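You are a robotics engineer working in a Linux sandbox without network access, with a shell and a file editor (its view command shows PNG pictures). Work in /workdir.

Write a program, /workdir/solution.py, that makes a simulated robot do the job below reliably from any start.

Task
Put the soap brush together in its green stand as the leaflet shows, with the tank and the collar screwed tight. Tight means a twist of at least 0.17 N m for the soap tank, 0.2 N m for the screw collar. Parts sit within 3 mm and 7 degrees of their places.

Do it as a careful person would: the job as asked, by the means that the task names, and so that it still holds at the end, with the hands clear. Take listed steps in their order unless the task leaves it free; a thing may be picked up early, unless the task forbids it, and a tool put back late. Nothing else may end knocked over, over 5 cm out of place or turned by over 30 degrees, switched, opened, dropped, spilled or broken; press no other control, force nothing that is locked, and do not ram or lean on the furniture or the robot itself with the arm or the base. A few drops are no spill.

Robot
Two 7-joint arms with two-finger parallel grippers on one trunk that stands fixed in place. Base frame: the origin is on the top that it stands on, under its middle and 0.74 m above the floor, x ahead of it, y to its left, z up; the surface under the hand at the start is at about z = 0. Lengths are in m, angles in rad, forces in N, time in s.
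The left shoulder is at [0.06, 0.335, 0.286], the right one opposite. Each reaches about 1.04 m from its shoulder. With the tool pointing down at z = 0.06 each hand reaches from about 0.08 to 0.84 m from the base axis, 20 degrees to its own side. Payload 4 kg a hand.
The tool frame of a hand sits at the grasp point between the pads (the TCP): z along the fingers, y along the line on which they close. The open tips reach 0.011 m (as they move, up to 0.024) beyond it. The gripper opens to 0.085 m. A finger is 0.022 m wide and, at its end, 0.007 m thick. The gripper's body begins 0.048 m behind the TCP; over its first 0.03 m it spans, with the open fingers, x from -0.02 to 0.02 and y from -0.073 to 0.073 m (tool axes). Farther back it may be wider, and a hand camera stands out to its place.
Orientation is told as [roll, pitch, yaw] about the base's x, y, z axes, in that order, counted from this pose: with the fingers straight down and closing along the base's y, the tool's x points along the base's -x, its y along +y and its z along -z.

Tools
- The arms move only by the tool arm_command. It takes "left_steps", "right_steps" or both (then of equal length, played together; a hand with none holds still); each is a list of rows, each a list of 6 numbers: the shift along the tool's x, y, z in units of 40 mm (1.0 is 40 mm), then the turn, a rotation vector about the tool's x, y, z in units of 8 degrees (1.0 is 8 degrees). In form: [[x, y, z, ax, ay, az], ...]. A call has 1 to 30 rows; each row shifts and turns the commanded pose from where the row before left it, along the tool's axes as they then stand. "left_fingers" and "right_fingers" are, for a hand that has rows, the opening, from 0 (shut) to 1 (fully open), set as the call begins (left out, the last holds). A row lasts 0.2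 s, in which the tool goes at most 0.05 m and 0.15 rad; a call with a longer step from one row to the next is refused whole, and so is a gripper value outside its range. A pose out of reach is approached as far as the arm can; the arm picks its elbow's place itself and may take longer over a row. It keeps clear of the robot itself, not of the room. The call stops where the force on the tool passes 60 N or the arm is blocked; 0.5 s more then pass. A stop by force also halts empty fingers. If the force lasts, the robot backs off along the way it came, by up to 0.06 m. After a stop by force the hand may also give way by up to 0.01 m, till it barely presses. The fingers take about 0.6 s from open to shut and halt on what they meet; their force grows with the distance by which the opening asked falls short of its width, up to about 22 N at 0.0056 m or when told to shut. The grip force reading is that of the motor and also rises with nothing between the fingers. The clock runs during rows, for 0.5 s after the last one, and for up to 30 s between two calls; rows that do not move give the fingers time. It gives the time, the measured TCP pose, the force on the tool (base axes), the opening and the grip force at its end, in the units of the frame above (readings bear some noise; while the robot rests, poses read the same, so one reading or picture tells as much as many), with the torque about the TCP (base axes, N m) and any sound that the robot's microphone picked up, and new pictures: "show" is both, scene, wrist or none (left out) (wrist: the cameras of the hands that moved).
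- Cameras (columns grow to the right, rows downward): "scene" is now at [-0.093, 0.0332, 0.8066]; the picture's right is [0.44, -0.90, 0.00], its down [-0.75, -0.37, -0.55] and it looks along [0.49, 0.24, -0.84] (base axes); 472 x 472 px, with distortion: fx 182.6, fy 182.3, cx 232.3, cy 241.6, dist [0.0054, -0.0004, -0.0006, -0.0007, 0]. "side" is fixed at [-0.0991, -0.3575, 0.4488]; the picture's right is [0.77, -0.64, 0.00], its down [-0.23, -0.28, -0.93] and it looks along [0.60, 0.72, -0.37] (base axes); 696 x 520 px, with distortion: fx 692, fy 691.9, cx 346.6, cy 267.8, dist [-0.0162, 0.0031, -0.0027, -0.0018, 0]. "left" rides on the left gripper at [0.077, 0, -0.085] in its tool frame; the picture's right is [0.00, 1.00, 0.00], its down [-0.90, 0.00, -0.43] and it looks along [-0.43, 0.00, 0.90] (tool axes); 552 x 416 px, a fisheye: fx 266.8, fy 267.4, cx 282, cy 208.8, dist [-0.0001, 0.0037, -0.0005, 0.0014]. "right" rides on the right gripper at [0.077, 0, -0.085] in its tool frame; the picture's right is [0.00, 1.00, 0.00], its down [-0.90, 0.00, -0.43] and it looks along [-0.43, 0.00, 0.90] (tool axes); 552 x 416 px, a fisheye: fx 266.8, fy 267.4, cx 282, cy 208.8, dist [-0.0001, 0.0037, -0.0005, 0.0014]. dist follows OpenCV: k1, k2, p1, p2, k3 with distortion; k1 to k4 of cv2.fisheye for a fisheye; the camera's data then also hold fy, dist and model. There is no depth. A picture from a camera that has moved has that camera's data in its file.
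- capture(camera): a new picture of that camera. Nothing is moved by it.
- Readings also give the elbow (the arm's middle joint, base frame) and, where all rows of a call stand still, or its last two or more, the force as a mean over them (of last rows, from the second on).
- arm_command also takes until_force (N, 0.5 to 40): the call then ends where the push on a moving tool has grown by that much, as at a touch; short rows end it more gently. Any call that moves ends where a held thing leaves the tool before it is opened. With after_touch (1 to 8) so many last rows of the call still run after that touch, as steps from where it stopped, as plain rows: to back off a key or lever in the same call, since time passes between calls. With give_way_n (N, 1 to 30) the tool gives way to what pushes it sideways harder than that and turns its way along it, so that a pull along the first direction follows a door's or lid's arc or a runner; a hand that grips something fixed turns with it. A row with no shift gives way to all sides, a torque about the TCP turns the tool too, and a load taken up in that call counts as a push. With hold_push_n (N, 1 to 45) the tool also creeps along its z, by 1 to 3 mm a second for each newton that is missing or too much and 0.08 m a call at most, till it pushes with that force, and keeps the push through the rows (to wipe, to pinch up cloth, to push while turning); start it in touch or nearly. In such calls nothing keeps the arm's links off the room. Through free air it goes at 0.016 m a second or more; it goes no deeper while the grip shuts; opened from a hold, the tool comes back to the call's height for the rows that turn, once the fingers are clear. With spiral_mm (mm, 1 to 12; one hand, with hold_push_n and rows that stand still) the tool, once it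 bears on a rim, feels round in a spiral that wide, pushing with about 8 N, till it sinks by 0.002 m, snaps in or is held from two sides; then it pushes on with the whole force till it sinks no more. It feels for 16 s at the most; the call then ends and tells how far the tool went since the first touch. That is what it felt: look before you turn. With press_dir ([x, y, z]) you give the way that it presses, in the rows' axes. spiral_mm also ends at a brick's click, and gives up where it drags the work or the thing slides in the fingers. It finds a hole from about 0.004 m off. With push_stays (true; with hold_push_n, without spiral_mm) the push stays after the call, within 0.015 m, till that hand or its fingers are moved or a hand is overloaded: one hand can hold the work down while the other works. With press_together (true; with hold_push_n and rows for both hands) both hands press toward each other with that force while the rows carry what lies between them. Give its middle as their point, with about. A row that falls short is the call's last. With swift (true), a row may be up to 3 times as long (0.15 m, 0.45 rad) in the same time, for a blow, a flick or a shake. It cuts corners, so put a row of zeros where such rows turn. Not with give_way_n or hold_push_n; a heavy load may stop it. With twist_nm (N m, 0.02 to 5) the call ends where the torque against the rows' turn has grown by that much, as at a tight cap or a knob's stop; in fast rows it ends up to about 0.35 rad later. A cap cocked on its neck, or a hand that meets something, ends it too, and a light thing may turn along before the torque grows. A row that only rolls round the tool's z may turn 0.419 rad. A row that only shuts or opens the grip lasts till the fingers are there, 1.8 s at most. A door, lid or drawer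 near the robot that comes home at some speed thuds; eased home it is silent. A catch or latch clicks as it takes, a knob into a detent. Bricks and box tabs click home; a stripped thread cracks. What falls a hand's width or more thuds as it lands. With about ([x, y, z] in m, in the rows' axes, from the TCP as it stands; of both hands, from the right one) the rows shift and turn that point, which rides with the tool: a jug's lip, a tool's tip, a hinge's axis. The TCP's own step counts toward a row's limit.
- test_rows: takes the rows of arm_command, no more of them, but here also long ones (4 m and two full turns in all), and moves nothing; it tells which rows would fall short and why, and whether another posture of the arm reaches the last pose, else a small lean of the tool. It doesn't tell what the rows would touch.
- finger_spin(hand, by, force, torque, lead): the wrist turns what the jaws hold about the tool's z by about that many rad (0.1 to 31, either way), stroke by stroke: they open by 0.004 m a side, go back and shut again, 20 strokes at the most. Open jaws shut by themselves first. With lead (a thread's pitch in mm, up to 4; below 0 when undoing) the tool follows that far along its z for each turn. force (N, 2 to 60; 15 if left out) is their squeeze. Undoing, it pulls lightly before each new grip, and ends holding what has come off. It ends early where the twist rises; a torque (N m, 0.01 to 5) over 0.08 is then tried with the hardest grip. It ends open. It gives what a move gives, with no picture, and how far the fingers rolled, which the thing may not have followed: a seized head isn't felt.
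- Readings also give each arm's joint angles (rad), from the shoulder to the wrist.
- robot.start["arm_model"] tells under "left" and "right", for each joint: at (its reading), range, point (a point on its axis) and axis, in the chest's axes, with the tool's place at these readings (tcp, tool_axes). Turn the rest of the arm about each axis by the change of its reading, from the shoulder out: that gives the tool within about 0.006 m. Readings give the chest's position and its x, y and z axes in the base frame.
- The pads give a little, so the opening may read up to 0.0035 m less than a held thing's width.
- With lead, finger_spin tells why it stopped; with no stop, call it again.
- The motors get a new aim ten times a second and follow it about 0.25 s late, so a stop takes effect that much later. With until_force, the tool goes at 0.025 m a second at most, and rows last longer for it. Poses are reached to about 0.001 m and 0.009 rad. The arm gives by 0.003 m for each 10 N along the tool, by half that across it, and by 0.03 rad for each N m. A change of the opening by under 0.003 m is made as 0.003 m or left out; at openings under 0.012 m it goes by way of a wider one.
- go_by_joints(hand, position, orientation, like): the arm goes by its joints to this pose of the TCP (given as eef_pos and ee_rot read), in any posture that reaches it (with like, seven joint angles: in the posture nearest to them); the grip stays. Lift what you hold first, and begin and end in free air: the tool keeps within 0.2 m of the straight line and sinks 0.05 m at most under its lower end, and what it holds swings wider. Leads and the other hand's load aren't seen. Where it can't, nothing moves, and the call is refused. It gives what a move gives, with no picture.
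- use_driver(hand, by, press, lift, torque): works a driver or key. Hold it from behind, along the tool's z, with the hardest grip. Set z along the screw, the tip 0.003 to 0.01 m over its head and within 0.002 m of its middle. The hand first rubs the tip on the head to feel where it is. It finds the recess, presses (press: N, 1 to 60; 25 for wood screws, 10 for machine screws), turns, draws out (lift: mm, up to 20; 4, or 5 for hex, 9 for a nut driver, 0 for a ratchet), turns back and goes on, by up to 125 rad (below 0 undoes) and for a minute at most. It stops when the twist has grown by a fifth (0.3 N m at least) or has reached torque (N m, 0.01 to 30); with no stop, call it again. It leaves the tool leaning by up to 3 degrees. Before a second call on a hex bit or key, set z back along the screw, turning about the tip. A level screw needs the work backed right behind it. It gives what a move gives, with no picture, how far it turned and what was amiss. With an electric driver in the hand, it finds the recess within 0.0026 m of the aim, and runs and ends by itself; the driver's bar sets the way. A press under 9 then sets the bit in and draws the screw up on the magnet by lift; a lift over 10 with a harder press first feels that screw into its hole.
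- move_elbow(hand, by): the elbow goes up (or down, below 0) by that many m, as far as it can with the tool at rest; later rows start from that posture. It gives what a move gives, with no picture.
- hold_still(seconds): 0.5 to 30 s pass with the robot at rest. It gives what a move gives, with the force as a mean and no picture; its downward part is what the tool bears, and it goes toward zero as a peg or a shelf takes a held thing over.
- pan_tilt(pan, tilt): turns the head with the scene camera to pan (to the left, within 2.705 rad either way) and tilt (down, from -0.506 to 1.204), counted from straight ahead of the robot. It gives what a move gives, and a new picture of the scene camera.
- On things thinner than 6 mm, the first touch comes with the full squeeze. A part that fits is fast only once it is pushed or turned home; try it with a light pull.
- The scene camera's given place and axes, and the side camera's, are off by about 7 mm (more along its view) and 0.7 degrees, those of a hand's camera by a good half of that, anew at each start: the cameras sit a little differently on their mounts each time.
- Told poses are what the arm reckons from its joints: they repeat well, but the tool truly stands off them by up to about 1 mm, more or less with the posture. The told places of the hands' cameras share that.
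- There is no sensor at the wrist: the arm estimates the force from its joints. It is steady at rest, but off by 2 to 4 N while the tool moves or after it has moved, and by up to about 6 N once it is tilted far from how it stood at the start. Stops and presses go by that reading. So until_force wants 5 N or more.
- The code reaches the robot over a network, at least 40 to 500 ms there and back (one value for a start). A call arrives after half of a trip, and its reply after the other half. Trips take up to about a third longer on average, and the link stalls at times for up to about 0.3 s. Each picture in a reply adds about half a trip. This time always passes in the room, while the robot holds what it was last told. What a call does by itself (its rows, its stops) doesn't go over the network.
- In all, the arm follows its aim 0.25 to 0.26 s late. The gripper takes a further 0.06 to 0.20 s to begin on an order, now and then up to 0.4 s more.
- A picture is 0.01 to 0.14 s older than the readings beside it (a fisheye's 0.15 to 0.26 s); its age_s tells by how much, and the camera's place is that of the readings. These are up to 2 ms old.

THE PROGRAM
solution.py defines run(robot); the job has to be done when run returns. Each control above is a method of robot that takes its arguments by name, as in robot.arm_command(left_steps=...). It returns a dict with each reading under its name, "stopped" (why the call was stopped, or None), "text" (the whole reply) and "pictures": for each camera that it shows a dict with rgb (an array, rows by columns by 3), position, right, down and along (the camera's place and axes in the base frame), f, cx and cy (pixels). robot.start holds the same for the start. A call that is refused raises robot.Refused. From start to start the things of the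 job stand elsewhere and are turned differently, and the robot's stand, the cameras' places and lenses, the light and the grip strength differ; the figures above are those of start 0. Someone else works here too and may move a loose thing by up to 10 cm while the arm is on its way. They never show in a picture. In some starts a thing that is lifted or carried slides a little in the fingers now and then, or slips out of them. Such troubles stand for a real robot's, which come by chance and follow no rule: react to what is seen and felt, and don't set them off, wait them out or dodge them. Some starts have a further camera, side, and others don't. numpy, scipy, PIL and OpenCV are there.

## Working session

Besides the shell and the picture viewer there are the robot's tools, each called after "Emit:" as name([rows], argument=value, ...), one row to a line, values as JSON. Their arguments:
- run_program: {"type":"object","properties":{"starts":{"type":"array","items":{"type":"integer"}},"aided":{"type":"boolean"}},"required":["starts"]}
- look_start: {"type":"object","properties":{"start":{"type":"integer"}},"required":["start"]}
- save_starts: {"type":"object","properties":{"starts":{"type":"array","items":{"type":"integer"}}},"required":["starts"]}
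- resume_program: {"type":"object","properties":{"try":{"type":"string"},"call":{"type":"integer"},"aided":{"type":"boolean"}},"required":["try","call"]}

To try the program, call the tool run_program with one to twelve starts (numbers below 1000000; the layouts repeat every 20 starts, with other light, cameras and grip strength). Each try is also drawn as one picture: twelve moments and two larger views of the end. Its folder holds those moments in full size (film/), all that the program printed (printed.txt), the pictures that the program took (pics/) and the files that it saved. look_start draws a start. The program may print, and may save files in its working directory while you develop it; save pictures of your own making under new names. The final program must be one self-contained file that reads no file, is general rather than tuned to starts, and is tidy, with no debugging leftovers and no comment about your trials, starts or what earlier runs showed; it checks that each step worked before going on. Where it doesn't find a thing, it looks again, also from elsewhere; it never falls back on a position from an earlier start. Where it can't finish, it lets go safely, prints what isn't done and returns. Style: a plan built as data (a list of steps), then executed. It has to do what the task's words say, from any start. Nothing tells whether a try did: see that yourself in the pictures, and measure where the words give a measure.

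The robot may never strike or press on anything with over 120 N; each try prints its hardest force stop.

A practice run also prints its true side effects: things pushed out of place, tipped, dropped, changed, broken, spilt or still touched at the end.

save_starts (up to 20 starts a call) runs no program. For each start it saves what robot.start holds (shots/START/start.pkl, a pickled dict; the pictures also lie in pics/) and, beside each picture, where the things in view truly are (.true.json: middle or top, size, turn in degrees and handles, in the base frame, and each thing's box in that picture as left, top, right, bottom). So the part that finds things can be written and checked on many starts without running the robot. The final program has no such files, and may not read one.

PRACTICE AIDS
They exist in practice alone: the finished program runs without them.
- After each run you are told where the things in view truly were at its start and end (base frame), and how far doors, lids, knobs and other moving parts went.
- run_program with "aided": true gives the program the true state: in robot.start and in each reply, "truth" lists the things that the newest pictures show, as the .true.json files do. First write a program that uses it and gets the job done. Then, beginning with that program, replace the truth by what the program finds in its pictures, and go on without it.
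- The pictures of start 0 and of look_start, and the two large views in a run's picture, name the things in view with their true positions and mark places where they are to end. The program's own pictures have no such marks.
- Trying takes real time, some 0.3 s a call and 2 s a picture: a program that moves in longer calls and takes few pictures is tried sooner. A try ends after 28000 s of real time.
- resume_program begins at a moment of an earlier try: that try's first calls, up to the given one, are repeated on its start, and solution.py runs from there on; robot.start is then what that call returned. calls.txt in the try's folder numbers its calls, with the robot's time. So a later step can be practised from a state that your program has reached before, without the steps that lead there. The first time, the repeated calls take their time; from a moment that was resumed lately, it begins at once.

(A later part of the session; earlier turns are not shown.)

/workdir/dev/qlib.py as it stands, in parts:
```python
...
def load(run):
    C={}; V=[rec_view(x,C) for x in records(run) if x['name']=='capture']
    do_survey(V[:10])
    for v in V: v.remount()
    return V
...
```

```bash
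cd /workdir && cat dev/build.sh && python dev/tw2.py runs/045_* 2>&1 | tail -30
```

```text
#!/bin/bash
cd /workdir
if [ "$1" = final ]; then cat src/[a-z]_*.py > solution.py; else cat src/[a-z]_*.py dev/recorder.py dev/wrap.py $1 > solution.py; fi
python -c "import ast;ast.parse(open('/workdir/solution.py').read())"; wc -l solution.py; date
tank 12 [719, 719, 720, 720, 720, 720, 720, 720, 720, 720, 720, 721]
   719.0 045_start164 727 [] 699:0.10 703:0.13 707:0.20 711:0.22 715:0.28 719:0.26 720:0.57 720:0.56 720:0.55 720:0.45 720:0.39 720:0.36
   719.0 045_start174 719 [720.0] 680:0.00 684:-0.01 689:-0.06 689:-0.11 693:0.01 698:0.05 702:0.15 706:0.21 710:0.22 714:0.25 718:0.27 717:-0.11
   720.0 045_start165 720 [] 691:-0.04 696:0.08 700:0.12 704:0.18 709:0.24 712:0.27 716:0.34 716:0.30 716:0.33 720:0.33 720:0.31 720:0.32
   720.0 045_start166 727 [] 699:0.03 703:0.05 707:0.15 709:0.13 714:0.21 718:0.13 720:0.35 720:0.35 720:0.37 720:0.44 720:0.45 720:0.34
   720.0 045_start167 721 [] 701:0.12 705:0.16 709:0.22 713:0.29 713:0.32 713:0.24 716:0.28 717:0.29 717:0.20 720:0.39 720:0.42 720:0.45
   720.0 045_start168 723 [193.0, 400.0, 531.0, 623.0] 713:0.24 715:0.34 716:0.33 716:0.29 719:0.29 719:0.24 720:0.48 720:0.47 720:0.53 721:0.73 720:0.69 720:0.64
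   720.0 045_start170 721 [] 701:0.17 705:0.20 709:0.08 712:0.40 712:0.41 712:0.42 716:0.34 716:0.29 716:0.29 720:0.54 720:0.52 720:0.51
   720.0 045_start171 740 [] 714:0.16 715:0.21 715:0.01 718:0.16 720:0.18 720:0.10 720:0.55 720:0.54 720:0.54 720:0.59 720:0.60 720:0.41
   720.0 045_start172 722 [] 709:0.40 710:0.41 713:0.49 713:0.47 713:0.32 717:0.46 717:0.43 717:0.45 718:0.16 720:0.88 720:0.61 720:0.86
   720.0 045_start173 724 [] 699:0.13 703:0.21 707:0.26 711:0.32 715:0.38 715:0.32 719:0.35 719:0.36 719:0.35 720:0.46 720:0.45 720:0.48
collar 12 [731, 733, 733, 733, 734, 735, 735, 736, 736, 736, 737, 738]
   731.0 045_start172 734 [] 712:-0.00 717:0.01 721:0.14 721:0.06 725:0.33 725:0.28 729:0.48 729:0.39 729:0.34 731:0.46 731:0.40 731:0.35
   733.0 045_start165 736 [] 707:0.02 711:0.00 716:0.01 720:0.08 724:0.20 727:0.34 730:0.44 730:0.40 731:0.30 732:0.45 732:0.38 732:0.33
   733.0 045_start166 746 [] 719:0.08 723:0.14 727:0.28 728:0.33 729:0.26 729:0.17 729:0.50 730:0.41 730:0.36 732:0.58 732:0.47 732:0.40
   733.0 045_start175 735 [] 711:0.04 715:0.07 720:0.12 724:0.23 727:0.36 727:0.29 730:0.46 730:0.36 730:0.30 732:0.56 732:0.48 733:0.39
   734.0 045_start171 760 [] 732:0.31 732:0.25 733:0.19 733:0.16 732:0.03 733:0.20 732:0.44 733:0.39 733:0.36 734:0.51 734:0.44 734:0.34
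   735.0 045_start164 819 [] 734:0.38 734:0.31 734:0.22 734:0.30 735:0.03 734:0.13 735:0.47 735:0.44 735:0.40 735:0.48 735:0.40 735:0.36
   735.0 045_start170 741 [] 723:0.27 724:0.28 728:0.45 728:0.34 728:0.29 731:0.38 733:0.50 733:0.45 734:0.38 735:0.55 735:0.46 735:0.41
   736.0 045_start169 749 [] 728:0.28 728:0.15 728:0.28 731:0.39 731:0.34 731:0.28 733:0.54 733:0.43 733:0.36 735:0.72 736:0.62 736:0.56
   736.0 045_start173 818 [] 734:0.25 734:0.30 735:0.19 735:0.26 735:0.19 735:0.01 735:0.48 735:0.41 735:0.44 735:0.42 735:0.39 736:0.43
   736.0 045_start174 744 [] 721:-0.02 722:-0.12 725:0.11 727:0.16 728:0.25 732:0.35 733:0.48 733:0.43 734:0.35 735:0.71 736:0.61 736:0.53
```

```bash
cd /workdir && grep -n -i -B8 -A12 "fell short" runs/045_start170/log.txt | cut -c1-260 | head -80
```

```text
209-  # search_near [ 0.4 -0.2  0. ] l0 h0
210-  # choose_grasp ('left', 0.016, 0.0, 3.14, 2.62)
211-== pick soap tank
212-148 t297 arm l 2 fingers=0.913 320.3 -127.2 106.9 r -0.004 0.0 -0.783 F -1.5 0.8 0.6 Tz 0.22 w 0.078 0.0 q3 -0.075   
213-149 t300 go_ l 0  321.7 -130.7 133.2 r -0.002 0.0 0.0 F 1.3 -1.2 1.3 Tz 0.18 w 0.078 0.1 q3 -0.005   
214-150 PIC left pick soap tank wall 397 
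215-  # check_loose [ 0.7 -0.3  0. ]
216-151 t302 arm l 3 fingers=0.913 322.7 -136.6 97.5 r -0.051 -0.012 -0.004 F -2.9 0.7 19.6 Tz 0.1 w 0.0809 7.7 q3 -0.028   
217:PRINT Setback: the left hand fell short of its aim (out of reach).
218-== let_go 
219-152 t303 arm l 2 fingers=1 322.9 -135.2 95.8 r -0.045 -0.009 -0.007 F -1.4 2.0 17.2 Tz 0.07 w 0.0855 0.3 q3 -0.03   
220-153 t307 arm l 2 force=20 322.7 -132.8 157.9 r 0.0 0.0 -0.004 F -0.3 -0.1 0.1 Tz 0.07 w 0.0852 0.1 q3 -0.035   
221-154 t309 go_ l 0  323.7 -132.3 280.3 r 0.002 0.0 -0.004 F 0.0 0.3 1.9 Tz -0.01 w 0.0852 0.0 q3 -0.065   
222-155 t313 go_ l 0  511.7 130.3 304.4 r 0.002 0.002 1.512 F 0.2 -0.4 1.5 Tz 0.19 w 0.0852 0.1 q3 -0.035   
223-156 t316 go_ l 0  502.6 428.5 324.9 r 0.0 0.0 3.025 F -1.0 -0.6 0.5 Tz 0.14 w 0.0852 0.0 q3 0.014   
224-157 t319 go_ l 0  329.7 640.3 339.7 r 0.003 0.002 -1.747 F -0.1 0.5 1.7 Tz 0.12 w 0.0852 0.0 q3 0.002   
225-  # choose_grasp ('right', 0.015, 0.0, 6.02, 0.52)
226-== pick soap tank
227-158 t321 arm r 2 fingers=0.913 329.9 -479.8 340.1 r -0.005 -0.002 1.738 F -0.4 0.2 0.3 Tz 0.09 w 0.078 0.0 q3 0.278   
228-159 t323 go_ r 0  383.5 -306.5 278.9 r 0.003 0.009 2.309 F -0.1 -0.1 0.3 Tz -0.02 w 0.078 0.1 q3 0.133   
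229-160 t325 go_ r 0  321.8 -131.0 219.8 r 0.002 0.002 2.883 F -1.0 0.8 0.2 Tz 0.27 w 0.078 0.0 q3 -0.035   
```

```bash
cd /workdir && sed -n 170,250p runs/045_start170/log.txt | cut -c1-220; ls runs/045_start170 runs/045_start170/pics | head -80
```

```text
119 PIC right find  wall 248 
120 t234 go_ r 0  319.9 -50.0 300.2 r 0.005 0.0 2.241 F 0.2 0.2 -0.9 Tz -0.06 w 0.0852 0.2 q3 0.014   
121 PIC right find  wall 263 
122 t237 go_ r 0  401.6 -275.7 322.0 r 0.002 -0.003 1.988 F -0.4 0.4 -1.6 Tz 0.06 w 0.0852 0.0 q3 0.096   
123 t240 go_ r 0  329.7 -479.9 340.1 r -0.005 -0.003 1.745 F 0.0 0.2 0.3 Tz 0.02 w 0.0852 0.1 q3 0.278   
124 PIC right find  wall 284 
125 t243 go_ l 0  417.6 463.6 352.5 r 0.042 -0.215 -2.609 F 0.1 0.4 0.7 Tz 0.13 w 0.0852 0.1 q3 0.026   
126 t245 go_ l 0  549.7 360.4 350.4 r 0.002 0.0 -3.142 F -0.8 -0.3 0.2 Tz 0.16 w 0.0852 0.0 q3 -0.005   
127 PIC left find  wall 308 
128 t248 go_ l 0  533.3 414.5 415.6 r -0.162 0.058 3.127 F 0.2 0.7 0.2 Tz 0.07 w 0.0852 0.0 q3 0.033   
129 t250 go_ l 0  530.8 91.2 380.0 r 0.143 0.019 3.095 F 0.6 -0.2 0.9 Tz 0.08 w 0.0852 0.1 q3 0.026   
130 t252 go_ l 0  549.7 100.5 350.1 r 0.0 -0.004 -3.136 F -0.6 0.1 -0.6 Tz 0.13 w 0.0852 0.2 q3 -0.002   
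131 PIC left find  wall 336 
132 t255 go_ l 0  446.6 125.8 339.4 r -0.002 0.003 2.361 F -0.9 -0.5 0.2 Tz 0.13 w 0.0852 0.2 q3 0.003   
133 t258 go_ l 0  329.5 171.0 300.0 r 0.002 0.002 1.569 F 0.2 1.5 0.5 Tz 0.25 w 0.0852 0.0 q3 -0.115   
134 PIC left find  wall 352 
== review_stack 
  # fit_stacked bristle head [-0.3 -1.9  0. ] 0.68 0.77
  # fit_stacked bristle head [-1.5 -1.   0. ] 0.66 0.71
  # fit_stacked bristle head [-1.1 -0.5  0. ] 0.72 0.69
  # fit_stacked bristle head [-0.3 -1.2  0. ] 0.64 0.69
135 t261 go_ l 0  246.4 74.9 236.7 r 0.002 -0.002 1.569 F -0.6 0.6 0.5 Tz 0.17 w 0.0852 0.1 q3 -0.152   
136 t263 go_ l 0  129.3 30.9 178.9 r 0.002 -0.002 1.571 F 0.1 0.4 0.9 Tz 0.16 w 0.0852 0.1 q3 -0.051   
137 PIC left review_stack  wall 358 
138 t265 go_ l 0  129.1 30.7 220.6 r 0.002 0.001 1.571 F -0.2 0.3 0.2 Tz 0.04 w 0.0852 0.0 q3 -0.059   
139 t272 go_ l 0  129.2 30.6 220.1 r -0.002 0.002 -0.522 F -1.1 0.8 -0.6 Tz 0.23 w 0.0852 0.0 q3 0.003   
140 t273 go_ l 0  129.1 30.9 178.8 r -0.002 0.002 -0.522 F -1.2 -1.4 0.6 Tz 0.22 w 0.0852 0.1 q3 -0.007   
141 PIC left review_stack  wall 367 
  # fit_stacked bristle head [-1.4 -1.3  0. ] 0.67 0.64
  # fit_stacked pump piston [ 0.2 -0.2 -0.1] 0.68 0.99
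  # sight stand[-1.4 -0.3  0. ] head[-1.4 -1.3  0. ] valve[-1.4 -0.3 -0.8] spring[-0.4 -0.3  0. ] piston[-0.4 -0.3 -0.1] button[-0.2 -0.4  0.2] collar[-0.1  0.1  0. ]
== seek soap tank
142 t282 go_ l 0  319.9 -127.8 107.3 r 0.004 0.002 1.309 F -0.7 -0.6 -1.0 Tz 0.18 w 0.0852 0.0 q3 -0.012   
143 PIC left seek soap tank wall 379 
144 t284 go_ l 0  320.6 -127.3 170.6 r 0.004 0.003 1.309 F 0.1 -0.4 -0.5 Tz 0.09 w 0.0852 0.1 q3 -0.023   
145 t291 go_ l 0  320.0 -127.8 170.2 r -0.003 0.0 -0.785 F -0.7 0.7 1.9 Tz 0.22 w 0.0852 0.1 q3 -0.061   
146 t293 go_ l 0  320.3 -127.0 106.6 r -0.004 0.002 -0.783 F -1.4 0.7 0.7 Tz 0.21 w 0.0852 0.1 q3 -0.075   
147 PIC left seek soap tank wall 388 
  # judge_fallen soap tank [ 0.4 -0.2  0. ] l0 h0 0.57
  # search_near [ 0.4 -0.2  0. ] l0 h0
  # choose_grasp ('left', 0.016, 0.0, 3.14, 2.62)
== pick soap tank
148 t297 arm l 2 fingers=0.913 320.3 -127.2 106.9 r -0.004 0.0 -0.783 F -1.5 0.8 0.6 Tz 0.22 w 0.078 0.0 q3 -0.075   
149 t300 go_ l 0  321.7 -130.7 133.2 r -0.002 0.0 0.0 F 1.3 -1.2 1.3 Tz 0.18 w 0.078 0.1 q3 -0.005   
150 PIC left pick soap tank wall 397 
  # check_loose [ 0.7 -0.3  0. ]
151 t302 arm l 3 fingers=0.913 322.7 -136.6 97.5 r -0.051 -0.012 -0.004 F -2.9 0.7 19.6 Tz 0.1 w 0.0809 7.7 q3 -0.028   
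PRINT Setback: the left hand fell short of its aim (out of reach).
== let_go 
152 t303 arm l 2 fingers=1 322.9 -135.2 95.8 r -0.045 -0.009 -0.007 F -1.4 2.0 17.2 Tz 0.07 w 0.0855 0.3 q3 -0.03   
153 t307 arm l 2 force=20 322.7 -132.8 157.9 r 0.0 0.0 -0.004 F -0.3 -0.1 0.1 Tz 0.07 w 0.0852 0.1 q3 -0.035   
154 t309 go_ l 0  323.7 -132.3 280.3 r 0.002 0.0 -0.004 F 0.0 0.3 1.9 Tz -0.01 w 0.0852 0.0 q3 -0.065   
155 t313 go_ l 0  511.7 130.3 304.4 r 0.002 0.002 1.512 F 0.2 -0.4 1.5 Tz 0.19 w 0.0852 0.1 q3 -0.035   
156 t316 go_ l 0  502.6 428.5 324.9 r 0.0 0.0 3.025 F -1.0 -0.6 0.5 Tz 0.14 w 0.0852 0.0 q3 0.014   
157 t319 go_ l 0  329.7 640.3 339.7 r 0.003 0.002 -1.747 F -0.1 0.5 1.7 Tz 0.12 w 0.0852 0.0 q3 0.002   
  # choose_grasp ('right', 0.015, 0.0, 6.02, 0.52)
== pick soap tank
158 t321 arm r 2 fingers=0.913 329.9 -479.8 340.1 r -0.005 -0.002 1.738 F -0.4 0.2 0.3 Tz 0.09 w 0.078 0.0 q3 0.278   
159 t323 go_ r 0  383.5 -306.5 278.9 r 0.003 0.009 2.309 F -0.1 -0.1 0.3 Tz -0.02 w 0.078 0.1 q3 0.133   
160 t325 go_ r 0  321.8 -131.0 219.8 r 0.002 0.002 2.883 F -1.0 0.8 0.2 Tz 0.27 w 0.078 0.0 q3 -0.035   
161 t327 go_ r 0  321.2 -131.2 132.6 r 0.0 0.0 2.881 F 0.5 -0.5 -0.5 Tz -0.04 w 0.078 0.2 q3 -0.035   
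162 PIC right pick soap tank wall 418 
  # check_loose [-0.7 -0.4  0. ]
163 t329 arm r 3 fingers=0.913 319.8 -131.7 84.9 r 0.002 -0.002 2.883 F -1.2 1.3 -0.3 Tz 0.0 w 0.078 0.0 q3 -0.028   
164 PIC right pick soap tank wall 421 
  # check_loose [-1.  -0.5  0. ]
165 t332 arm r 3 force=8 fingers=0.772 319.3 -131.4 41.6 r 0.0 0.0 2.881 F -0.5 2.4 1.2 Tz 0.05 w 0.066 0.1 q3 -0.017   
166 t334 arm r 2 fingers=0 319.6 -132.0 40.6 r 0.003 0.0 2.881 F 0.0 1.5 -0.5 Tz 0.03 w 0.0512 22.7 q3 -0.014   tank(321,-132,26,157,0)
167 t335 arm r 2  319.6 -130.9 115.7 r 0.003 0.0 2.881 F 0.3 2.6 -2.1 Tz 0.08 w 0.0512 22.6 q3 -0.021   tank(321,-131,101,157,0)
== insert soap tank
168 t340 arm r 19  93.8 9.8 164.0 r 0.0 -0.003 -2.616 F -0.3 0.6 -0.1 Tz 0.06 w 0.0512 23.7 q3 -0.339   tank(95,10,149,-158,0)
169 PIC right insert soap tank wall 435 
  # misfit 1.0
  # fit_stacked bristle head [-0.5 -0.7  0. ] 0.77 0.74
170 t341 arm r 2  129.7 30.4 145.5 r 0.0 -0.003 -2.616 F 0.3 0.8 -0.1 Tz -0.18 w 0.0512 22.8 q3 -0.309   tank(131,31,131,-158,0)
171 t348 arm r 28 force=6 129.8 30.6 80.8 r 0.002 -0.002 -2.616 F 1.0 1.3 0.6 Tz 0.03 w 0.0512 22.7 q3 -0.253 STOP in row 28 (right hand): force  head(131,32,25,-62,0) valve(131,32,47,87,0) spring(131,32,63,138,0) piston
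== release 
172 t349 arm r 2 fingers=0.791 129.8 30.6 80.7 r 0.002 -0.002 -2.616 F 0.9 1.3 -0.1 Tz 0.03 w 0.0676 0.2 q3 -0.253   
173 t351 arm r 4  129.5 30.2 210.4 r 0.0 0.0 -2.615 F -0.2 0.8 0.4 Tz -0.03 w 0.0676 0.2 q3 -0.332   
174 PIC right release  wall 448 
  # fit_stacked soap tank [-0.  -0.6  0. ] 0.62 0.98
runs/045_start170:
calls.txt
film
film.png
log.txt
pics
printed.txt
replies.pkl
solution.py

runs/045_start170/pics:
000_left.json
000_left.png
000_right.json
000_right.png
000_scene.json
000_scene.png
000_side.json
000_side.png
009_left.json
009_left.png
013_left.json
013_left.png
019_right.json
019_right.png
022_right.json
022_right.png
024_right.json
024_right.png
027_right.json
027_right.png
031_right.json
031_right.png
036_left.json
036_left.png
039_left.json
039_left.png
043_left.json
043_left.png
047_left.json
047_left.png
049_left.json
049_left.png
057_left.json
057_left.png
063_left.json
063_left.png
068_left.json
068_left.png
070_left.json
070_left.png
077_left.json
077_left.png
083_left.json
083_left.png
087_left.json
087_left.png
089_left.json
089_left.png
095_left.json
095_left.png
100_left.json
100_left.png
104_left.json
104_left.png
106_left.json
106_left.png
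112_left.json
112_left.png
118_left.json
118_left.png
121_left.json
121_left.png
123_left.json
123_left.png
133_left.json
133_left.png
137_left.json
137_left.png
141_right.json
```

```bash
cd /workdir && cat src/g_job.py
```

```text
# ---------------------------------------------------------------- the job

LET_GO, FIND = ("let_go", None), ("find", None)
PLAN = [LET_GO, FIND,
        ("fit", HEAD), ("fit", VALVE), ("fit", SPRING), ("fit", PISTON),
        ("fit", TANK), ("screw", TANK),
        ("fit", BUTTON),
        ("fit", COLLAR), ("screw", COLLAR)]
ATTEMPTS = {"let_go": 10, "find": 4, "fit": 15, "screw": 6}

SURVEY = [("left", (0.33, 0.36, 0.32), 1.9), ("left", *PARKED["left"]),
          ("right", (0.25, 0.05, 0.30), 2.9), ("right", (0.33, 0.10, 0.30), 1.57), ("right", (0.55, -0.12, 0.35), 0.0),
          ("right", (0.32, -0.05, 0.30), -0.9), ("right", *PARKED["right"]),
          ("left", (0.55, 0.36, 0.35), 0.0), ("left", (0.55, 0.10, 0.35), 0.0), ("left", (0.33, 0.17, 0.30), -1.57)]
WIGGLES = (1 * MM, 1.5 * MM, 2.5 * MM, 3.5 * MM, 3.5 * MM)
FINE_TURN = 0.08
STOP_TWIST = 0.6


class Job:
    def __init__(self, robot):
        self.rig = Rig(robot)
        self.things = self.rig.things
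        self.done = {LET_GO}
        self.failed = defaultdict(list)     # the grasps and holds that each step has begun with
        self.turned = defaultdict(float)    # how far each part has gone on its thread
        self.handled = set()                # the parts that may have fallen over
        self.doubted = set()
        self.tilt = 0.0                     # with which the held part was taken
        self.area = None                    # the outline of the parts' first places, which is surely table

    @property
    def stack(self):
        """The stand and what is in it, from the bottom up."""
        return [STAND] + [part for part in PARTS if ("fit", part) in self.done]

    @property
    def landmark(self):
        """The highest broad part of the stack."""
        return [part for part in self.stack if part.broad][-1]

    @property
    def perch(self):
        """Where a part that fell on the stack would rest."""
        return self.things[self.landmark].foot + self.landmark.ledge * MM * UP

    @property
    def missing(self):
        return [part for part in PARTS if part not in self.things]

    @property
    def stray(self):
        """The next part if it is missing, for it may sit on the stack uncounted."""
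        return [part for part in PARTS[len(self.stack):][:1] if part in self.missing]

    # ---- looking

    def find(self, _):
        """Surveys the table till every part is found, from new sides each time."""
        first = STAND not in self.things
        views = self.survey(0.0)
        close_views = [] if first else self.review_stack(views)
        for swing in (None, 0.9, -0.9):
            views += self.survey(swing) if swing else []
            self.sight(views, first)
            for part in [] if first else self.missing:
                self.seek(part, self.likely_places(views, part) + ([self.perch] if swing else []))
                if part in self.stray and self.shows_seated(close_views, part):
                    self.count_in(part)
            if first or not self.missing:
                self.rig.room = Room(views, self.things.values())
            if not self.missing:
                self.area = self.area or ConvexHull([thing.foot[:2] for thing in self.things.values()])
                return
        raise Lost(f"the {self.missing[0].name} is nowhere to be seen")

    def survey(self, swing):
        """Pictures from well above the table; with a swing, from other places and sides."""
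        arms, views = dict(zip(HANDS, self.rig.arms)), []
        for arm in arms.values():
            arm.set_opening(FULL_OPENING)
            if not self.rig.room and arm.position[2] < 0.3:
                arm.slide(at(arm.position, 0.32))
        if self.rig.room:
            arms["right"].park()
        for hand, position, heading in SURVEY:
            if swing and position != PARKED[hand][0]:
                position, heading = position + 0.05 * np.array([-0.5, swing, 0]), heading + swing
            with suppress(Trouble) if swing else nullcontext():
                arms[hand].go(position, tool_axes(heading))
                views.append(arms[hand].look())
        return views

    def sight(self, views, first):
        """Places the loose parts, the broad ones first, but for those that may have fallen over."""
        loose = [part for part in PARTS if first or part not in self.stack]
        last_seen = {part: self.things.pop(part) for part in loose if part in self.things}
        for broad in (True, False):
            if first:
                calibrate(views, list(self.things.values()))
            self.things |= search(views, [part for part in loose if (part.radius > 0.012) == broad],
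                                  self.things.values(), 0.01 if broad else 0.004, {} if first else last_seen)
        for part in self.handled.intersection(loose):
            self.things.pop(part, None)

    def likely_places(self, views, part):
        """Where the pictures show something like the part, above all where the table was bare before."""
        def promise(blob):
            return blob[0] * (1 if self.rig.room.distance(at(blob[1], 0.004)[None])[0] > 0.004 else 0.4)

        blobs = sorted(candidates(views, part, self.things.values(), TABLE, True), key=promise, reverse=True)
        return [place for _, place in blobs[:3]]

    def look_round(self, point):
        """Two pictures straight down, from different sides, with the tool at or over a point."""
        arm, poses = choose_lookouts(self.rig, point)
        self.rig.other(arm).park()
        views = []
        for pose in poses:
            arm.go(*pose)
            views.append(arm.look())
        return views

    def seek(self, part, places):
        """Looks at one place after another from close by, till it sees where and how the part rests."""
        self.handled.add(part)
        for place in places:
            self.things[part] = Thing(part, place, UP)
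            try:
                views = self.look_round(place + (part.size + 0.055) * UP)
            except Trouble:
                continue
            finally:
                del self.things[part]
            known = [thing for other, thing in self.things.items() if not (place[2] and other in self.stack)]
            if thing := search_near(views, part, known, place):
                self.things[part] = thing
                return

    def seated(self, part):
        """A part as it should now stand in the stack."""
        lift = 0 if ("screw", part) in self.done else part.thread * MM - sinking(part, self.turned[part])
        return standing(part, self.things[STAND].foot, part.seat * MM + lift)

    def restack(self, xy):
        self.things[STAND] = standing(STAND, xy)
        self.things.update({part: self.seated(part) for part in self.stack})

    def fit_stacked(self, view, part, reach, margin=0.012):
        """A part of the stack where the picture shows it, and how well it matches."""
        around = [self.things[other] for other in self.stack if other is not part]
        thing, agreement = fit(view, self.seated(part), reach, around)
        return thing, agreement, overlap(view, thing, margin) if agreement else 0.0

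    def locate_stack(self, view, reach=0.006):
        """Sets the stack's place by the highest of its broad parts."""
        thing, agreement, match = self.fit_stacked(view, self.landmark, reach)
        if agreement < 0.28 or match < 0.1:
            raise Lost(f"the {self.landmark.name} is not where it stood")
        self.restack(thing.foot)

    def follow_stack(self, views):
        """Moves the stack to where at least half of the nearest pictures show it."""
        part = self.landmark
        for reach, least in ((0.01, 0.3), (0.12, 0.3), (0.01, 0.12)):       # last, for a stack that something covers
            fits = [self.fit_stacked(view, part, reach) for view in nearest_views(views, self.things[part].middle)]
            feet = [thing.foot for thing, agreement, match in fits if agreement > 0.35 and match > least]
            if feet and 2 * len(feet) >= len(fits):
                return self.restack(np.median(feet, axis=0))
        raise Lost("the stand is nowhere to be seen")

    def shows_seated(self, views, part):
        fits = (self.fit_stacked(view, part, 0.004 if part is SPRING else 0.0025, margin=0) for view in views)
        return any(agreement > 0.4 and agreement * match > part.least_seated for _, agreement, match in fits)

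    def count_in(self, part):
        self.done.add(("fit", part))
        self.restack(self.things[STAND].foot)

    def review_stack(self, views):
        """Finds the stack again, and takes close pictures to learn whether it has lost parts; returns those."""
        self.follow_stack(views)
        close_views = self.look_round(at(self.things[STAND].foot, top_of(self.rig, self.stack) + 0.085))
        self.locate_stack(close_views[0])
        while not (top := self.stack[-1]).broad:
            if any(self.shows_seated(close_views, part) for part in (top, *self.stray)):
                break
            del self.things[top]
            self.done.remove(("fit", top))
        return close_views

    def check_loose(self, view, target=None):
        """Sets the target's place by the picture, and sees that the loose parts round it haven't been moved."""
        for part, thing in self.things.items():
            others = [other for other in self.things.values() if other is not thing]
            if part is target:
                self.things[part], agreement = fit(view, thing, 0.006, others)
                if agreement * min(overlap(view, self.things[part]), 0.33) < (0.05 if thing.lies else 0.1):
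                    raise Lost(f"the {part.name} is not where it stood")
            elif part not in self.stack and (target, part) not in self.doubted and self.rig.in_sight(view, thing):
                fitted, agreement = fit(view, thing, 0.005)
                if agreement and agreement * overlap(view, fitted) < 0.07:
                    self.doubted.add((target, part))
                    raise Lost(f"the {part.name} is not where it stood")

    # ---- putting a part in its place

    def stand_up(self, part):
        """Brings a fallen part a step nearer to standing upright."""
        lift = choose_lift(self.rig, self.things[part], self.failed["lift", part])
        self.failed["lift", part].append(lift)
        self.pick(lift.arm, part, lift.tilt, lambda thing: fallen_poses(thing, lift.bearing, lift.tilt))
        self.failed["lift", part].clear()
        self.set_down(lift.arm, lift.end_tilt)

    def fit(self, part):
        for _ in range(4):
            if self.things[part].lean:
                self.stand_up(part)
        if self.things[part].lean:
            raise Trouble(f"the {part.name} does not stay upright")
        grasp = choose_grasp(self.rig, self.things[part], self.stack, self.failed["fit", part])
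        self.failed["fit", part].append(grasp)
        arm = grasp.arm
        self.pick(arm, part, grasp.tilt, lambda thing: pick_poses(thing, grasp.pick_heading, grasp.tilt))
        self.insert(arm, part, grasp)
        self.release(arm, 0.05 + part.height / 2 + max(top_of(self.rig, self.stack) - self.seated(part).foot[2], 0))
        view = arm.look()
        if not part.broad:
            self.locate_stack(view, 0.003)
        if not self.shows_seated([view], part):
            raise Lost(f"the {part.name} is not seen in its place")
        self.count_in(part)
        self.locate_stack(view, 0.003)

    def pick(self, arm, part, tilt, poses_for):
        """Takes a loose part after two looks, and lifts it."""
        self.rig.other(arm).park()
        self.handled.add(part)
        position, axes, opening = poses_for(self.things[part])[0]
        arm.set_opening(opening)
        arm.go(position, axes)
        self.check_loose(arm.look(), part)
        arm.slide(*poses_for(self.things[part])[1])
        self.check_loose(arm.look(), part)
        _, (over, axes, _), (position, _, opening) = poses_for(self.things[part])
        if np.linalg.norm(over - arm.aim[0]) > 1.5 * MM:
            arm.slide(over)
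        if arm.slide(position, axes, opening, until_force=8) and arm.position[2] > position[2] + 2 * MM:
            self.rig.felt.append(arm.fingertips())
            raise Lost(f"the fingers met something on their way to the {part.name}")
        self.rig.felt.clear()
        thing = self.things.pop(part)
        arm.load, self.tilt = Thing(part, axes.T @ (thing.foot - position), axes.T @ thing.axis), tilt
        arm.close_on(part)
        arm.rise(0.075)

    def check_load(self, arm, view):
        """Sees that the held part still sits in the fingers as it was taken."""
        part = arm.load.part
        if not arm.grips(part):
            raise Lost(f"the {part.name} has slipped out of the fingers")
        if misfit(view, Thing(part, view.tcp + view.tool @ arm.load.foot, view.tool @ arm.load.axis)) > 1.09:
            raise Trouble(f"the {part.name} has slid in the fingers")

    def insert(self, arm, part, grasp):
        """Brings the held part over the stack and feels it down into its seat."""
        def poses():
            return place_poses(part, self.things[STAND].foot, top_of(self.rig, self.stack),
                               grasp.place_heading, grasp.tilt)

        arm.go(*poses()[0][:2])
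        view = arm.look()
        self.check_load(arm, view)
        try:
            self.locate_stack(view)
        except Lost:        # the part can't be carried off safely till the stack is found
            self.follow_stack(self.look_round(at(self.things[STAND].foot, 0.28)))
            raise
        _, (over, axes, _), (seat, _, _) = poses()
        arm.slide(over, axes)
        for radius in (*WIGGLES, None):
            arm.slide(seat - 0.003 * UP, step=0.0025, until_force=6)
            height = arm.position[2]
            if not arm.grips(part):
                raise Lost(f"the {part.name} has slipped out of the fingers")
            if height < seat[2] + min(part.guide / 2, 4.5) * MM:
                return
            if radius:
                arm.wiggle(radius, 0.0025)
                if height - arm.position[2] < 0.0015:
                    arm.rise(0.004)
        if not part.thread or height > seat[2] + 2 * part.guide * MM:       # a thread may have caught: don't pull on it
            raise Trouble(f"the {part.name} does not go down into its seat")

    def release(self, arm, lift):
        arm.load = None
        arm.set_opening(arm.width + 0.016)
        arm.rise(lift)

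    def set_down(self, arm, tilt):
        """Sets the held part on a free spot of the table, and sees how it has come to rest."""
        part, (position, axes) = arm.load.part, choose_spot(arm, tilt, self.area)
        place, top = at(position + axes @ arm.load.middle, 0), axes @ arm.load.axis
        arm.go(position + 0.06 * UP, axes)
        arm.slide(position + 0.02 * UP, until_force=8)
        for _ in range(3):
            if arm.position[2] > position[2] + 1 * MM:
                arm.slide(position - 0.004 * UP, step=0.0025, until_force=6)
        self.release(arm, part.size + 0.03)
        self.seek(part, [place])
        if part not in self.things:
            raise Lost(f"the {part.name} is not where it was set down")
        thing = self.things[part]
        if thing.lies and thing.axis @ top < -0.5:      # a ring on its rim looks much the same from either side
            self.things[part] = resting(part, at(thing.middle, 0), thing.lean, thing.heading + math.pi)

    # ---- screwing a part tight

    def screw(self, part):
        hold = choose_hold(self.rig, part, self.stack, self.failed["screw", part])
        self.failed["screw", part].append(hold)
        holder, turner = hold.holder, self.rig.other(hold.holder)
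        turner.park()
        self.take_hold(holder, hold)
        turner.set_opening(wide(part))
        turner.travel(hold.turner_posture)
        self.locate_stack(turner.look())
        position, axes = turner_pose(part, self.things[STAND].foot, hold.turner_heading, self.turned[part])
        turner.slide(position + 0.04 * UP, axes)
        if turner.slide(position, axes, narrow(part), until_force=8) and turner.position[2] > position[2] + 2 * MM:
            raise Lost(f"the fingers met something on their way to the {part.name}")
        twist = self.tighten(part, hold)
        print(f"The {part.name} is tightened to {twist:.2f} N m.")
        turner.slide(turner.aim[0] + 0.08 * UP, opening=narrow(part))
        turner.park()
        above, _, back, _ = holder_poses(self.things[STAND].foot, top_of(self.rig, self.stack), hold.heading)
        holder.slide(*back)
        holder.slide(*above)
        self.locate_stack(holder.look())
        self.done.add(("screw", part))

    def take_hold(self, holder, hold):
        """Grips the bristle head from the side, so that it can't turn."""
        holder.set_opening(FULL_OPENING)
        holder.travel(hold.holder_posture)
        view = holder.look()
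        self.locate_stack(view)
        self.check_loose(view)
        above, _, back, round_ = holder_poses(self.things[STAND].foot, top_of(self.rig, self.stack), hold.heading)
        holder.slide(*above[:2])
        for position, axes, _ in (back, round_):
            if holder.slide(position, axes, until_force=8) and np.linalg.norm(holder.position - position) > 2 * MM:
                raise Lost("the fingers met something on their way to the bristle head")
        holder.close_on(HEAD)

    def twist(self, holder):
        """The clockwise torque about the brush's axis that the resting hand feels."""
        arm = holder.position - self.things[STAND].foot
        return -(holder.reading("torque") + np.cross(arm, holder.reading("wrist_force")))[2]

    def tighten(self, part, hold):
        """Turns in strokes, and toward the thread's end in small steps, till it is tight; returns the twist felt."""
        holder, turner, heading = hold.holder, self.rig.other(hold.holder), hold.turner_heading
        xy, length = self.things[STAND].foot, part.thread * MM / PITCH * 2 * math.pi
        slack, stiff = [], []       # the twists read with the fingers open; where the last steps that went hard began
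        while self.turned[part] < 1.75 * length:
            turner.slide(*turner_pose(part, xy, heading, self.turned[part]), narrow(part))
            slack.append(self.twist(holder))
            before, rolled = self.turned[part], 0.0
            while rolled < hold.stroke - FINE_TURN:
                step = np.clip(length - 0.9 - self.turned[part], FINE_TURN, hold.stroke - rolled)
                position, axes = turner_pose(part, xy, heading - rolled - step, before + rolled + step)
                opening = None if rolled else part.grip
                stopped = turner.slide(position - 0.5 * MM * UP, axes, opening, twist_nm=STOP_TWIST)
                if not (turner.grips(part) and holder.grips(HEAD)):
                    raise Lost(f"the {part.name} is no longer between the fingers")
                rolled = max(rolled + 0.02, wrap(heading - math.atan2(turner.axes[1, 0], turner.axes[0, 0])))
                self.turned[part], to_go = before + rolled, length - before - rolled
                wanted = part.tight + np.interp(-to_go, (0.5, 2), (0.18, 0.08))     # weak fingers slip sooner
                twist = STOP_TWIST if stopped else self.twist_over(holder, np.mean(slack[-5:]), wanted)
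                stiff = [*stiff, before] if twist > wanted else []
                if len(stiff) > 2 and to_go > 0.8 * math.pi:
                    self.turned[part] = stiff[0]
                    raise Trouble(f"the {part.name} binds before it is down")
                if len(stiff) > 6 or to_go < 0 and (stopped or len(stiff) > 1):
                    return twist
        raise Trouble(f"the {part.name} turns without getting tight")

    def twist_over(self, holder, slack, wanted):
        """How much more than the slack twist the holding hand feels; a mean of three readings if that seems enough."""
        readings = [self.twist(holder) - slack]
        while np.mean(readings) > wanted and len(readings) < 3:
            self.rig.readings = self.rig.robot.hold_still(seconds=0.5)
            readings.append(self.twist(holder) - slack)
        return np.mean(readings)

    # ---- after a setback

    def let_go(self, _=None):
        """Frees the hands, the higher one first, and takes them well above the table."""
        for arm in sorted(self.rig.arms, key=lambda arm: -arm.position[2]):
            if arm.load:
                arm.command([STILL] * 4)
            if arm.empty:
                arm.load = None
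            if arm.position[2] < 0.17:
                opening = None if arm.load else min(FULL_OPENING, arm.width + 0.014)
                arm.command([STILL], opening)
                with suppress(Trouble):
                    arm.slide(at(arm.position, 0.17), until_force=20)
            if arm.load:
                self.set_down(arm, self.tilt)
            with suppress(Trouble):
                arm.park()
        if self.missing:
            self.done.discard(FIND)


def run(robot):
    job, setbacks = Job(robot), Counter()
    while step := next((step for step in PLAN if step not in job.done), None):
        verb, part = step
        if setbacks[step] == ATTEMPTS[verb]:
            break
        try:
            getattr(job, verb)(part)
            job.done.add(step)
        except (Trouble, robot.Refused) as trouble:
            print(f"Setback: {trouble}.")
            setbacks[step] += 1
            job.done -= {LET_GO, FIND} if isinstance(trouble, Lost) else {LET_GO}
    with suppress(Trouble, robot.Refused):
        job.let_go()
    undone = [f"{verb} the {part.name}" for verb, part in PLAN if part and (verb, part) not in job.done]
    print(f"Not done: {', '.join(undone)}." if undone else "The brush is put together and screwed tight.")
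```

```bash
cd /workdir && ls runs/045_start170/pics | sed -n 80,200p | grep png | tr '\n' ' '; cat runs/045_start170/printed.txt; sed -n 150,170p runs/045_start170/log.txt | cut -c1-200; grep -n "" runs/045_start170/calls.txt | sed -n 148,156p | cut -c1-400
```

```text
154_left.png 159_left.png 162_left.png 166_left.png 170_left.png 173_left.png 177_left.png 181_left.png 194_right.png 196_right.png 202_right.png 207_right.png 213_right.png 227_left.png 282_right.png 288_right.png 290_right.png 296_right.png 301_right.png 305_right.png 307_right.png 312_right.png 317_right.png 324_right.png 337_left.png 397_right.png 101 Setback: the soap tank is not where it stood.
151 Setback: the left hand fell short of its aim (out of reach).
235 The soap tank is tightened to 0.60 N m.
343 The screw collar is tightened to 0.47 N m.
355 The brush is put together and screwed tight.
355 t=706 wall=1099
PRINT Setback: the soap tank is not where it stood.
== let_go 
102 t183 arm l 2 fingers=1 272.9 -44.3 84.9 r 0.0 0.0 -0.526 F -0.4 -1.5 0.7 Tz 0.06 w 0.0852 0.0 q3 -0.07   tank(321,-131,26,157,0)
103 t188 arm l 3 force=20 272.5 -44.2 169.8 r -0.002 0.0 -0.526 F -0.6 -0.6 1.2 Tz 0.08 w 0.0852 0.0 q3 -0.077   
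104 t192 go_ l 0  456.0 156.7 224.7 r -0.002 -0.005 1.168 F -0.2 -0.7 0.2 Tz 0.09 w 0.0852 0.0 q3 -0.056   
105 t195 go_ l 0  475.7 423.6 282.1 r -0.007 -0.002 2.855 F 0.2 -0.3 0.6 Tz 0.15 w 0.0852 0.1 q3 0.003   
106 t199 go_ l 0  329.3 640.3 339.9 r 0.002 -0.004 -1.74 F -0.8 -0.3 1.0 Tz 0.17 w 0.0852 0.1 q3 0.028   
== find 
107 t202 go_ l 0  363.2 488.9 335.8 r 0.005 0.0 -1.489 F -0.8 0.3 0.2 Tz 0.11 w 0.0852 0.0 q3 -0.07   
108 t205 go_ l 0  329.6 360.2 320.4 r 0.002 0.002 -1.244 F 1.1 0.2 1.1 Tz 0.13 w 0.0852 0.0 q3 -0.028   
109 PIC left find  wall 221 
110 t208 go_ l 0  362.8 489.3 335.6 r -0.005 -0.003 -1.49 F -1.9 -0.2 0.2 Tz 0.2 w 0.0852 0.0 q3 0.009   
111 t210 go_ l 0  329.7 640.1 340.0 r 0.001 -0.002 -1.739 F -1.2 0.2 0.9 Tz 0.18 w 0.0852 0.1 q3 -0.005   
112 PIC left find  wall 226 
113 t216 go_ r 0  411.1 -219.9 325.6 r 0.027 -0.012 -2.391 F 1.1 1.6 -0.5 Tz -0.01 w 0.0852 0.0 q3 0.122   
114 t220 go_ r 0  249.9 49.8 299.8 r 0.0 -0.004 -0.244 F 0.0 1.5 -0.2 Tz 0.06 w 0.0852 0.2 q3 -0.031   
115 PIC right find  wall 234 
116 t225 go_ r 0  329.8 100.2 299.7 r 0.0 -0.004 -1.573 F -0.3 0.8 -0.2 Tz 0.06 w 0.0852 0.0 q3 -0.003   
117 PIC right find  wall 238 
118 t229 go_ r 0  550.3 -120.1 350.2 r -0.002 -0.002 -3.138 F 0.0 0.2 -0.1 Tz 0.03 w 0.0852 0.1 q3 0.026   
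119 PIC right find  wall 248 
148:148 297.1 s arm_command
149:149 300.2 s go_by_joints
150:150 300.4 s capture
151:151 302.1 s arm_command
152:152 303.4 s arm_command
153:153 307.1 s arm_command
154:154 309.1 s go_by_joints
155:155 312.6 s go_by_joints
156:156 316.0 s go_by_joints
```

```bash
cd /workdir && python - <<'E'
import pickle
r=pickle.load(open('runs/045_start170/replies.pkl','rb'))
print(type(r), len(r))
for i in range(147,154):
    x=r[i]
    if isinstance(x,dict):
        print(i,{k:(v if k!='pictures' else list(v)) for k,v in x.items() if k in('text','stopped')})
    else:
        print(i,str(x)[:1500])
E
python - <<'E'
import json,glob
for f in sorted(glob.glob('/workdir/runs/045_start170/pics/1[5-9]*.json')):
    d=json.load(open(f)); print(f[-14:], d.get('position'))
E
```

```text
<class 'dict'> 3
151_right.json [0.3422, -0.556, 0.4251]
/154_left.json [0.6256, 0.3603, 0.4353]
/159_left.json [0.6258, 0.1009, 0.4351]
/162_left.json [0.3288, 0.0945, 0.3853]
/166_left.json [0.1287, -0.0461, 0.2642]
/170_left.json [0.0614, 0.0695, 0.2641]
/173_left.json [0.2993, -0.2014, 0.1927]
/177_left.json [0.2651, -0.0726, 0.1921]
/181_left.json [0.2436, -0.1303, 0.2184]
194_right.json [0.3951, -0.1513, 0.2173]
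196_right.json [0.3936, -0.1516, 0.17]Traceback (most recent call last):
  File "<stdin>", line 5, in <module>
KeyError: 147
```

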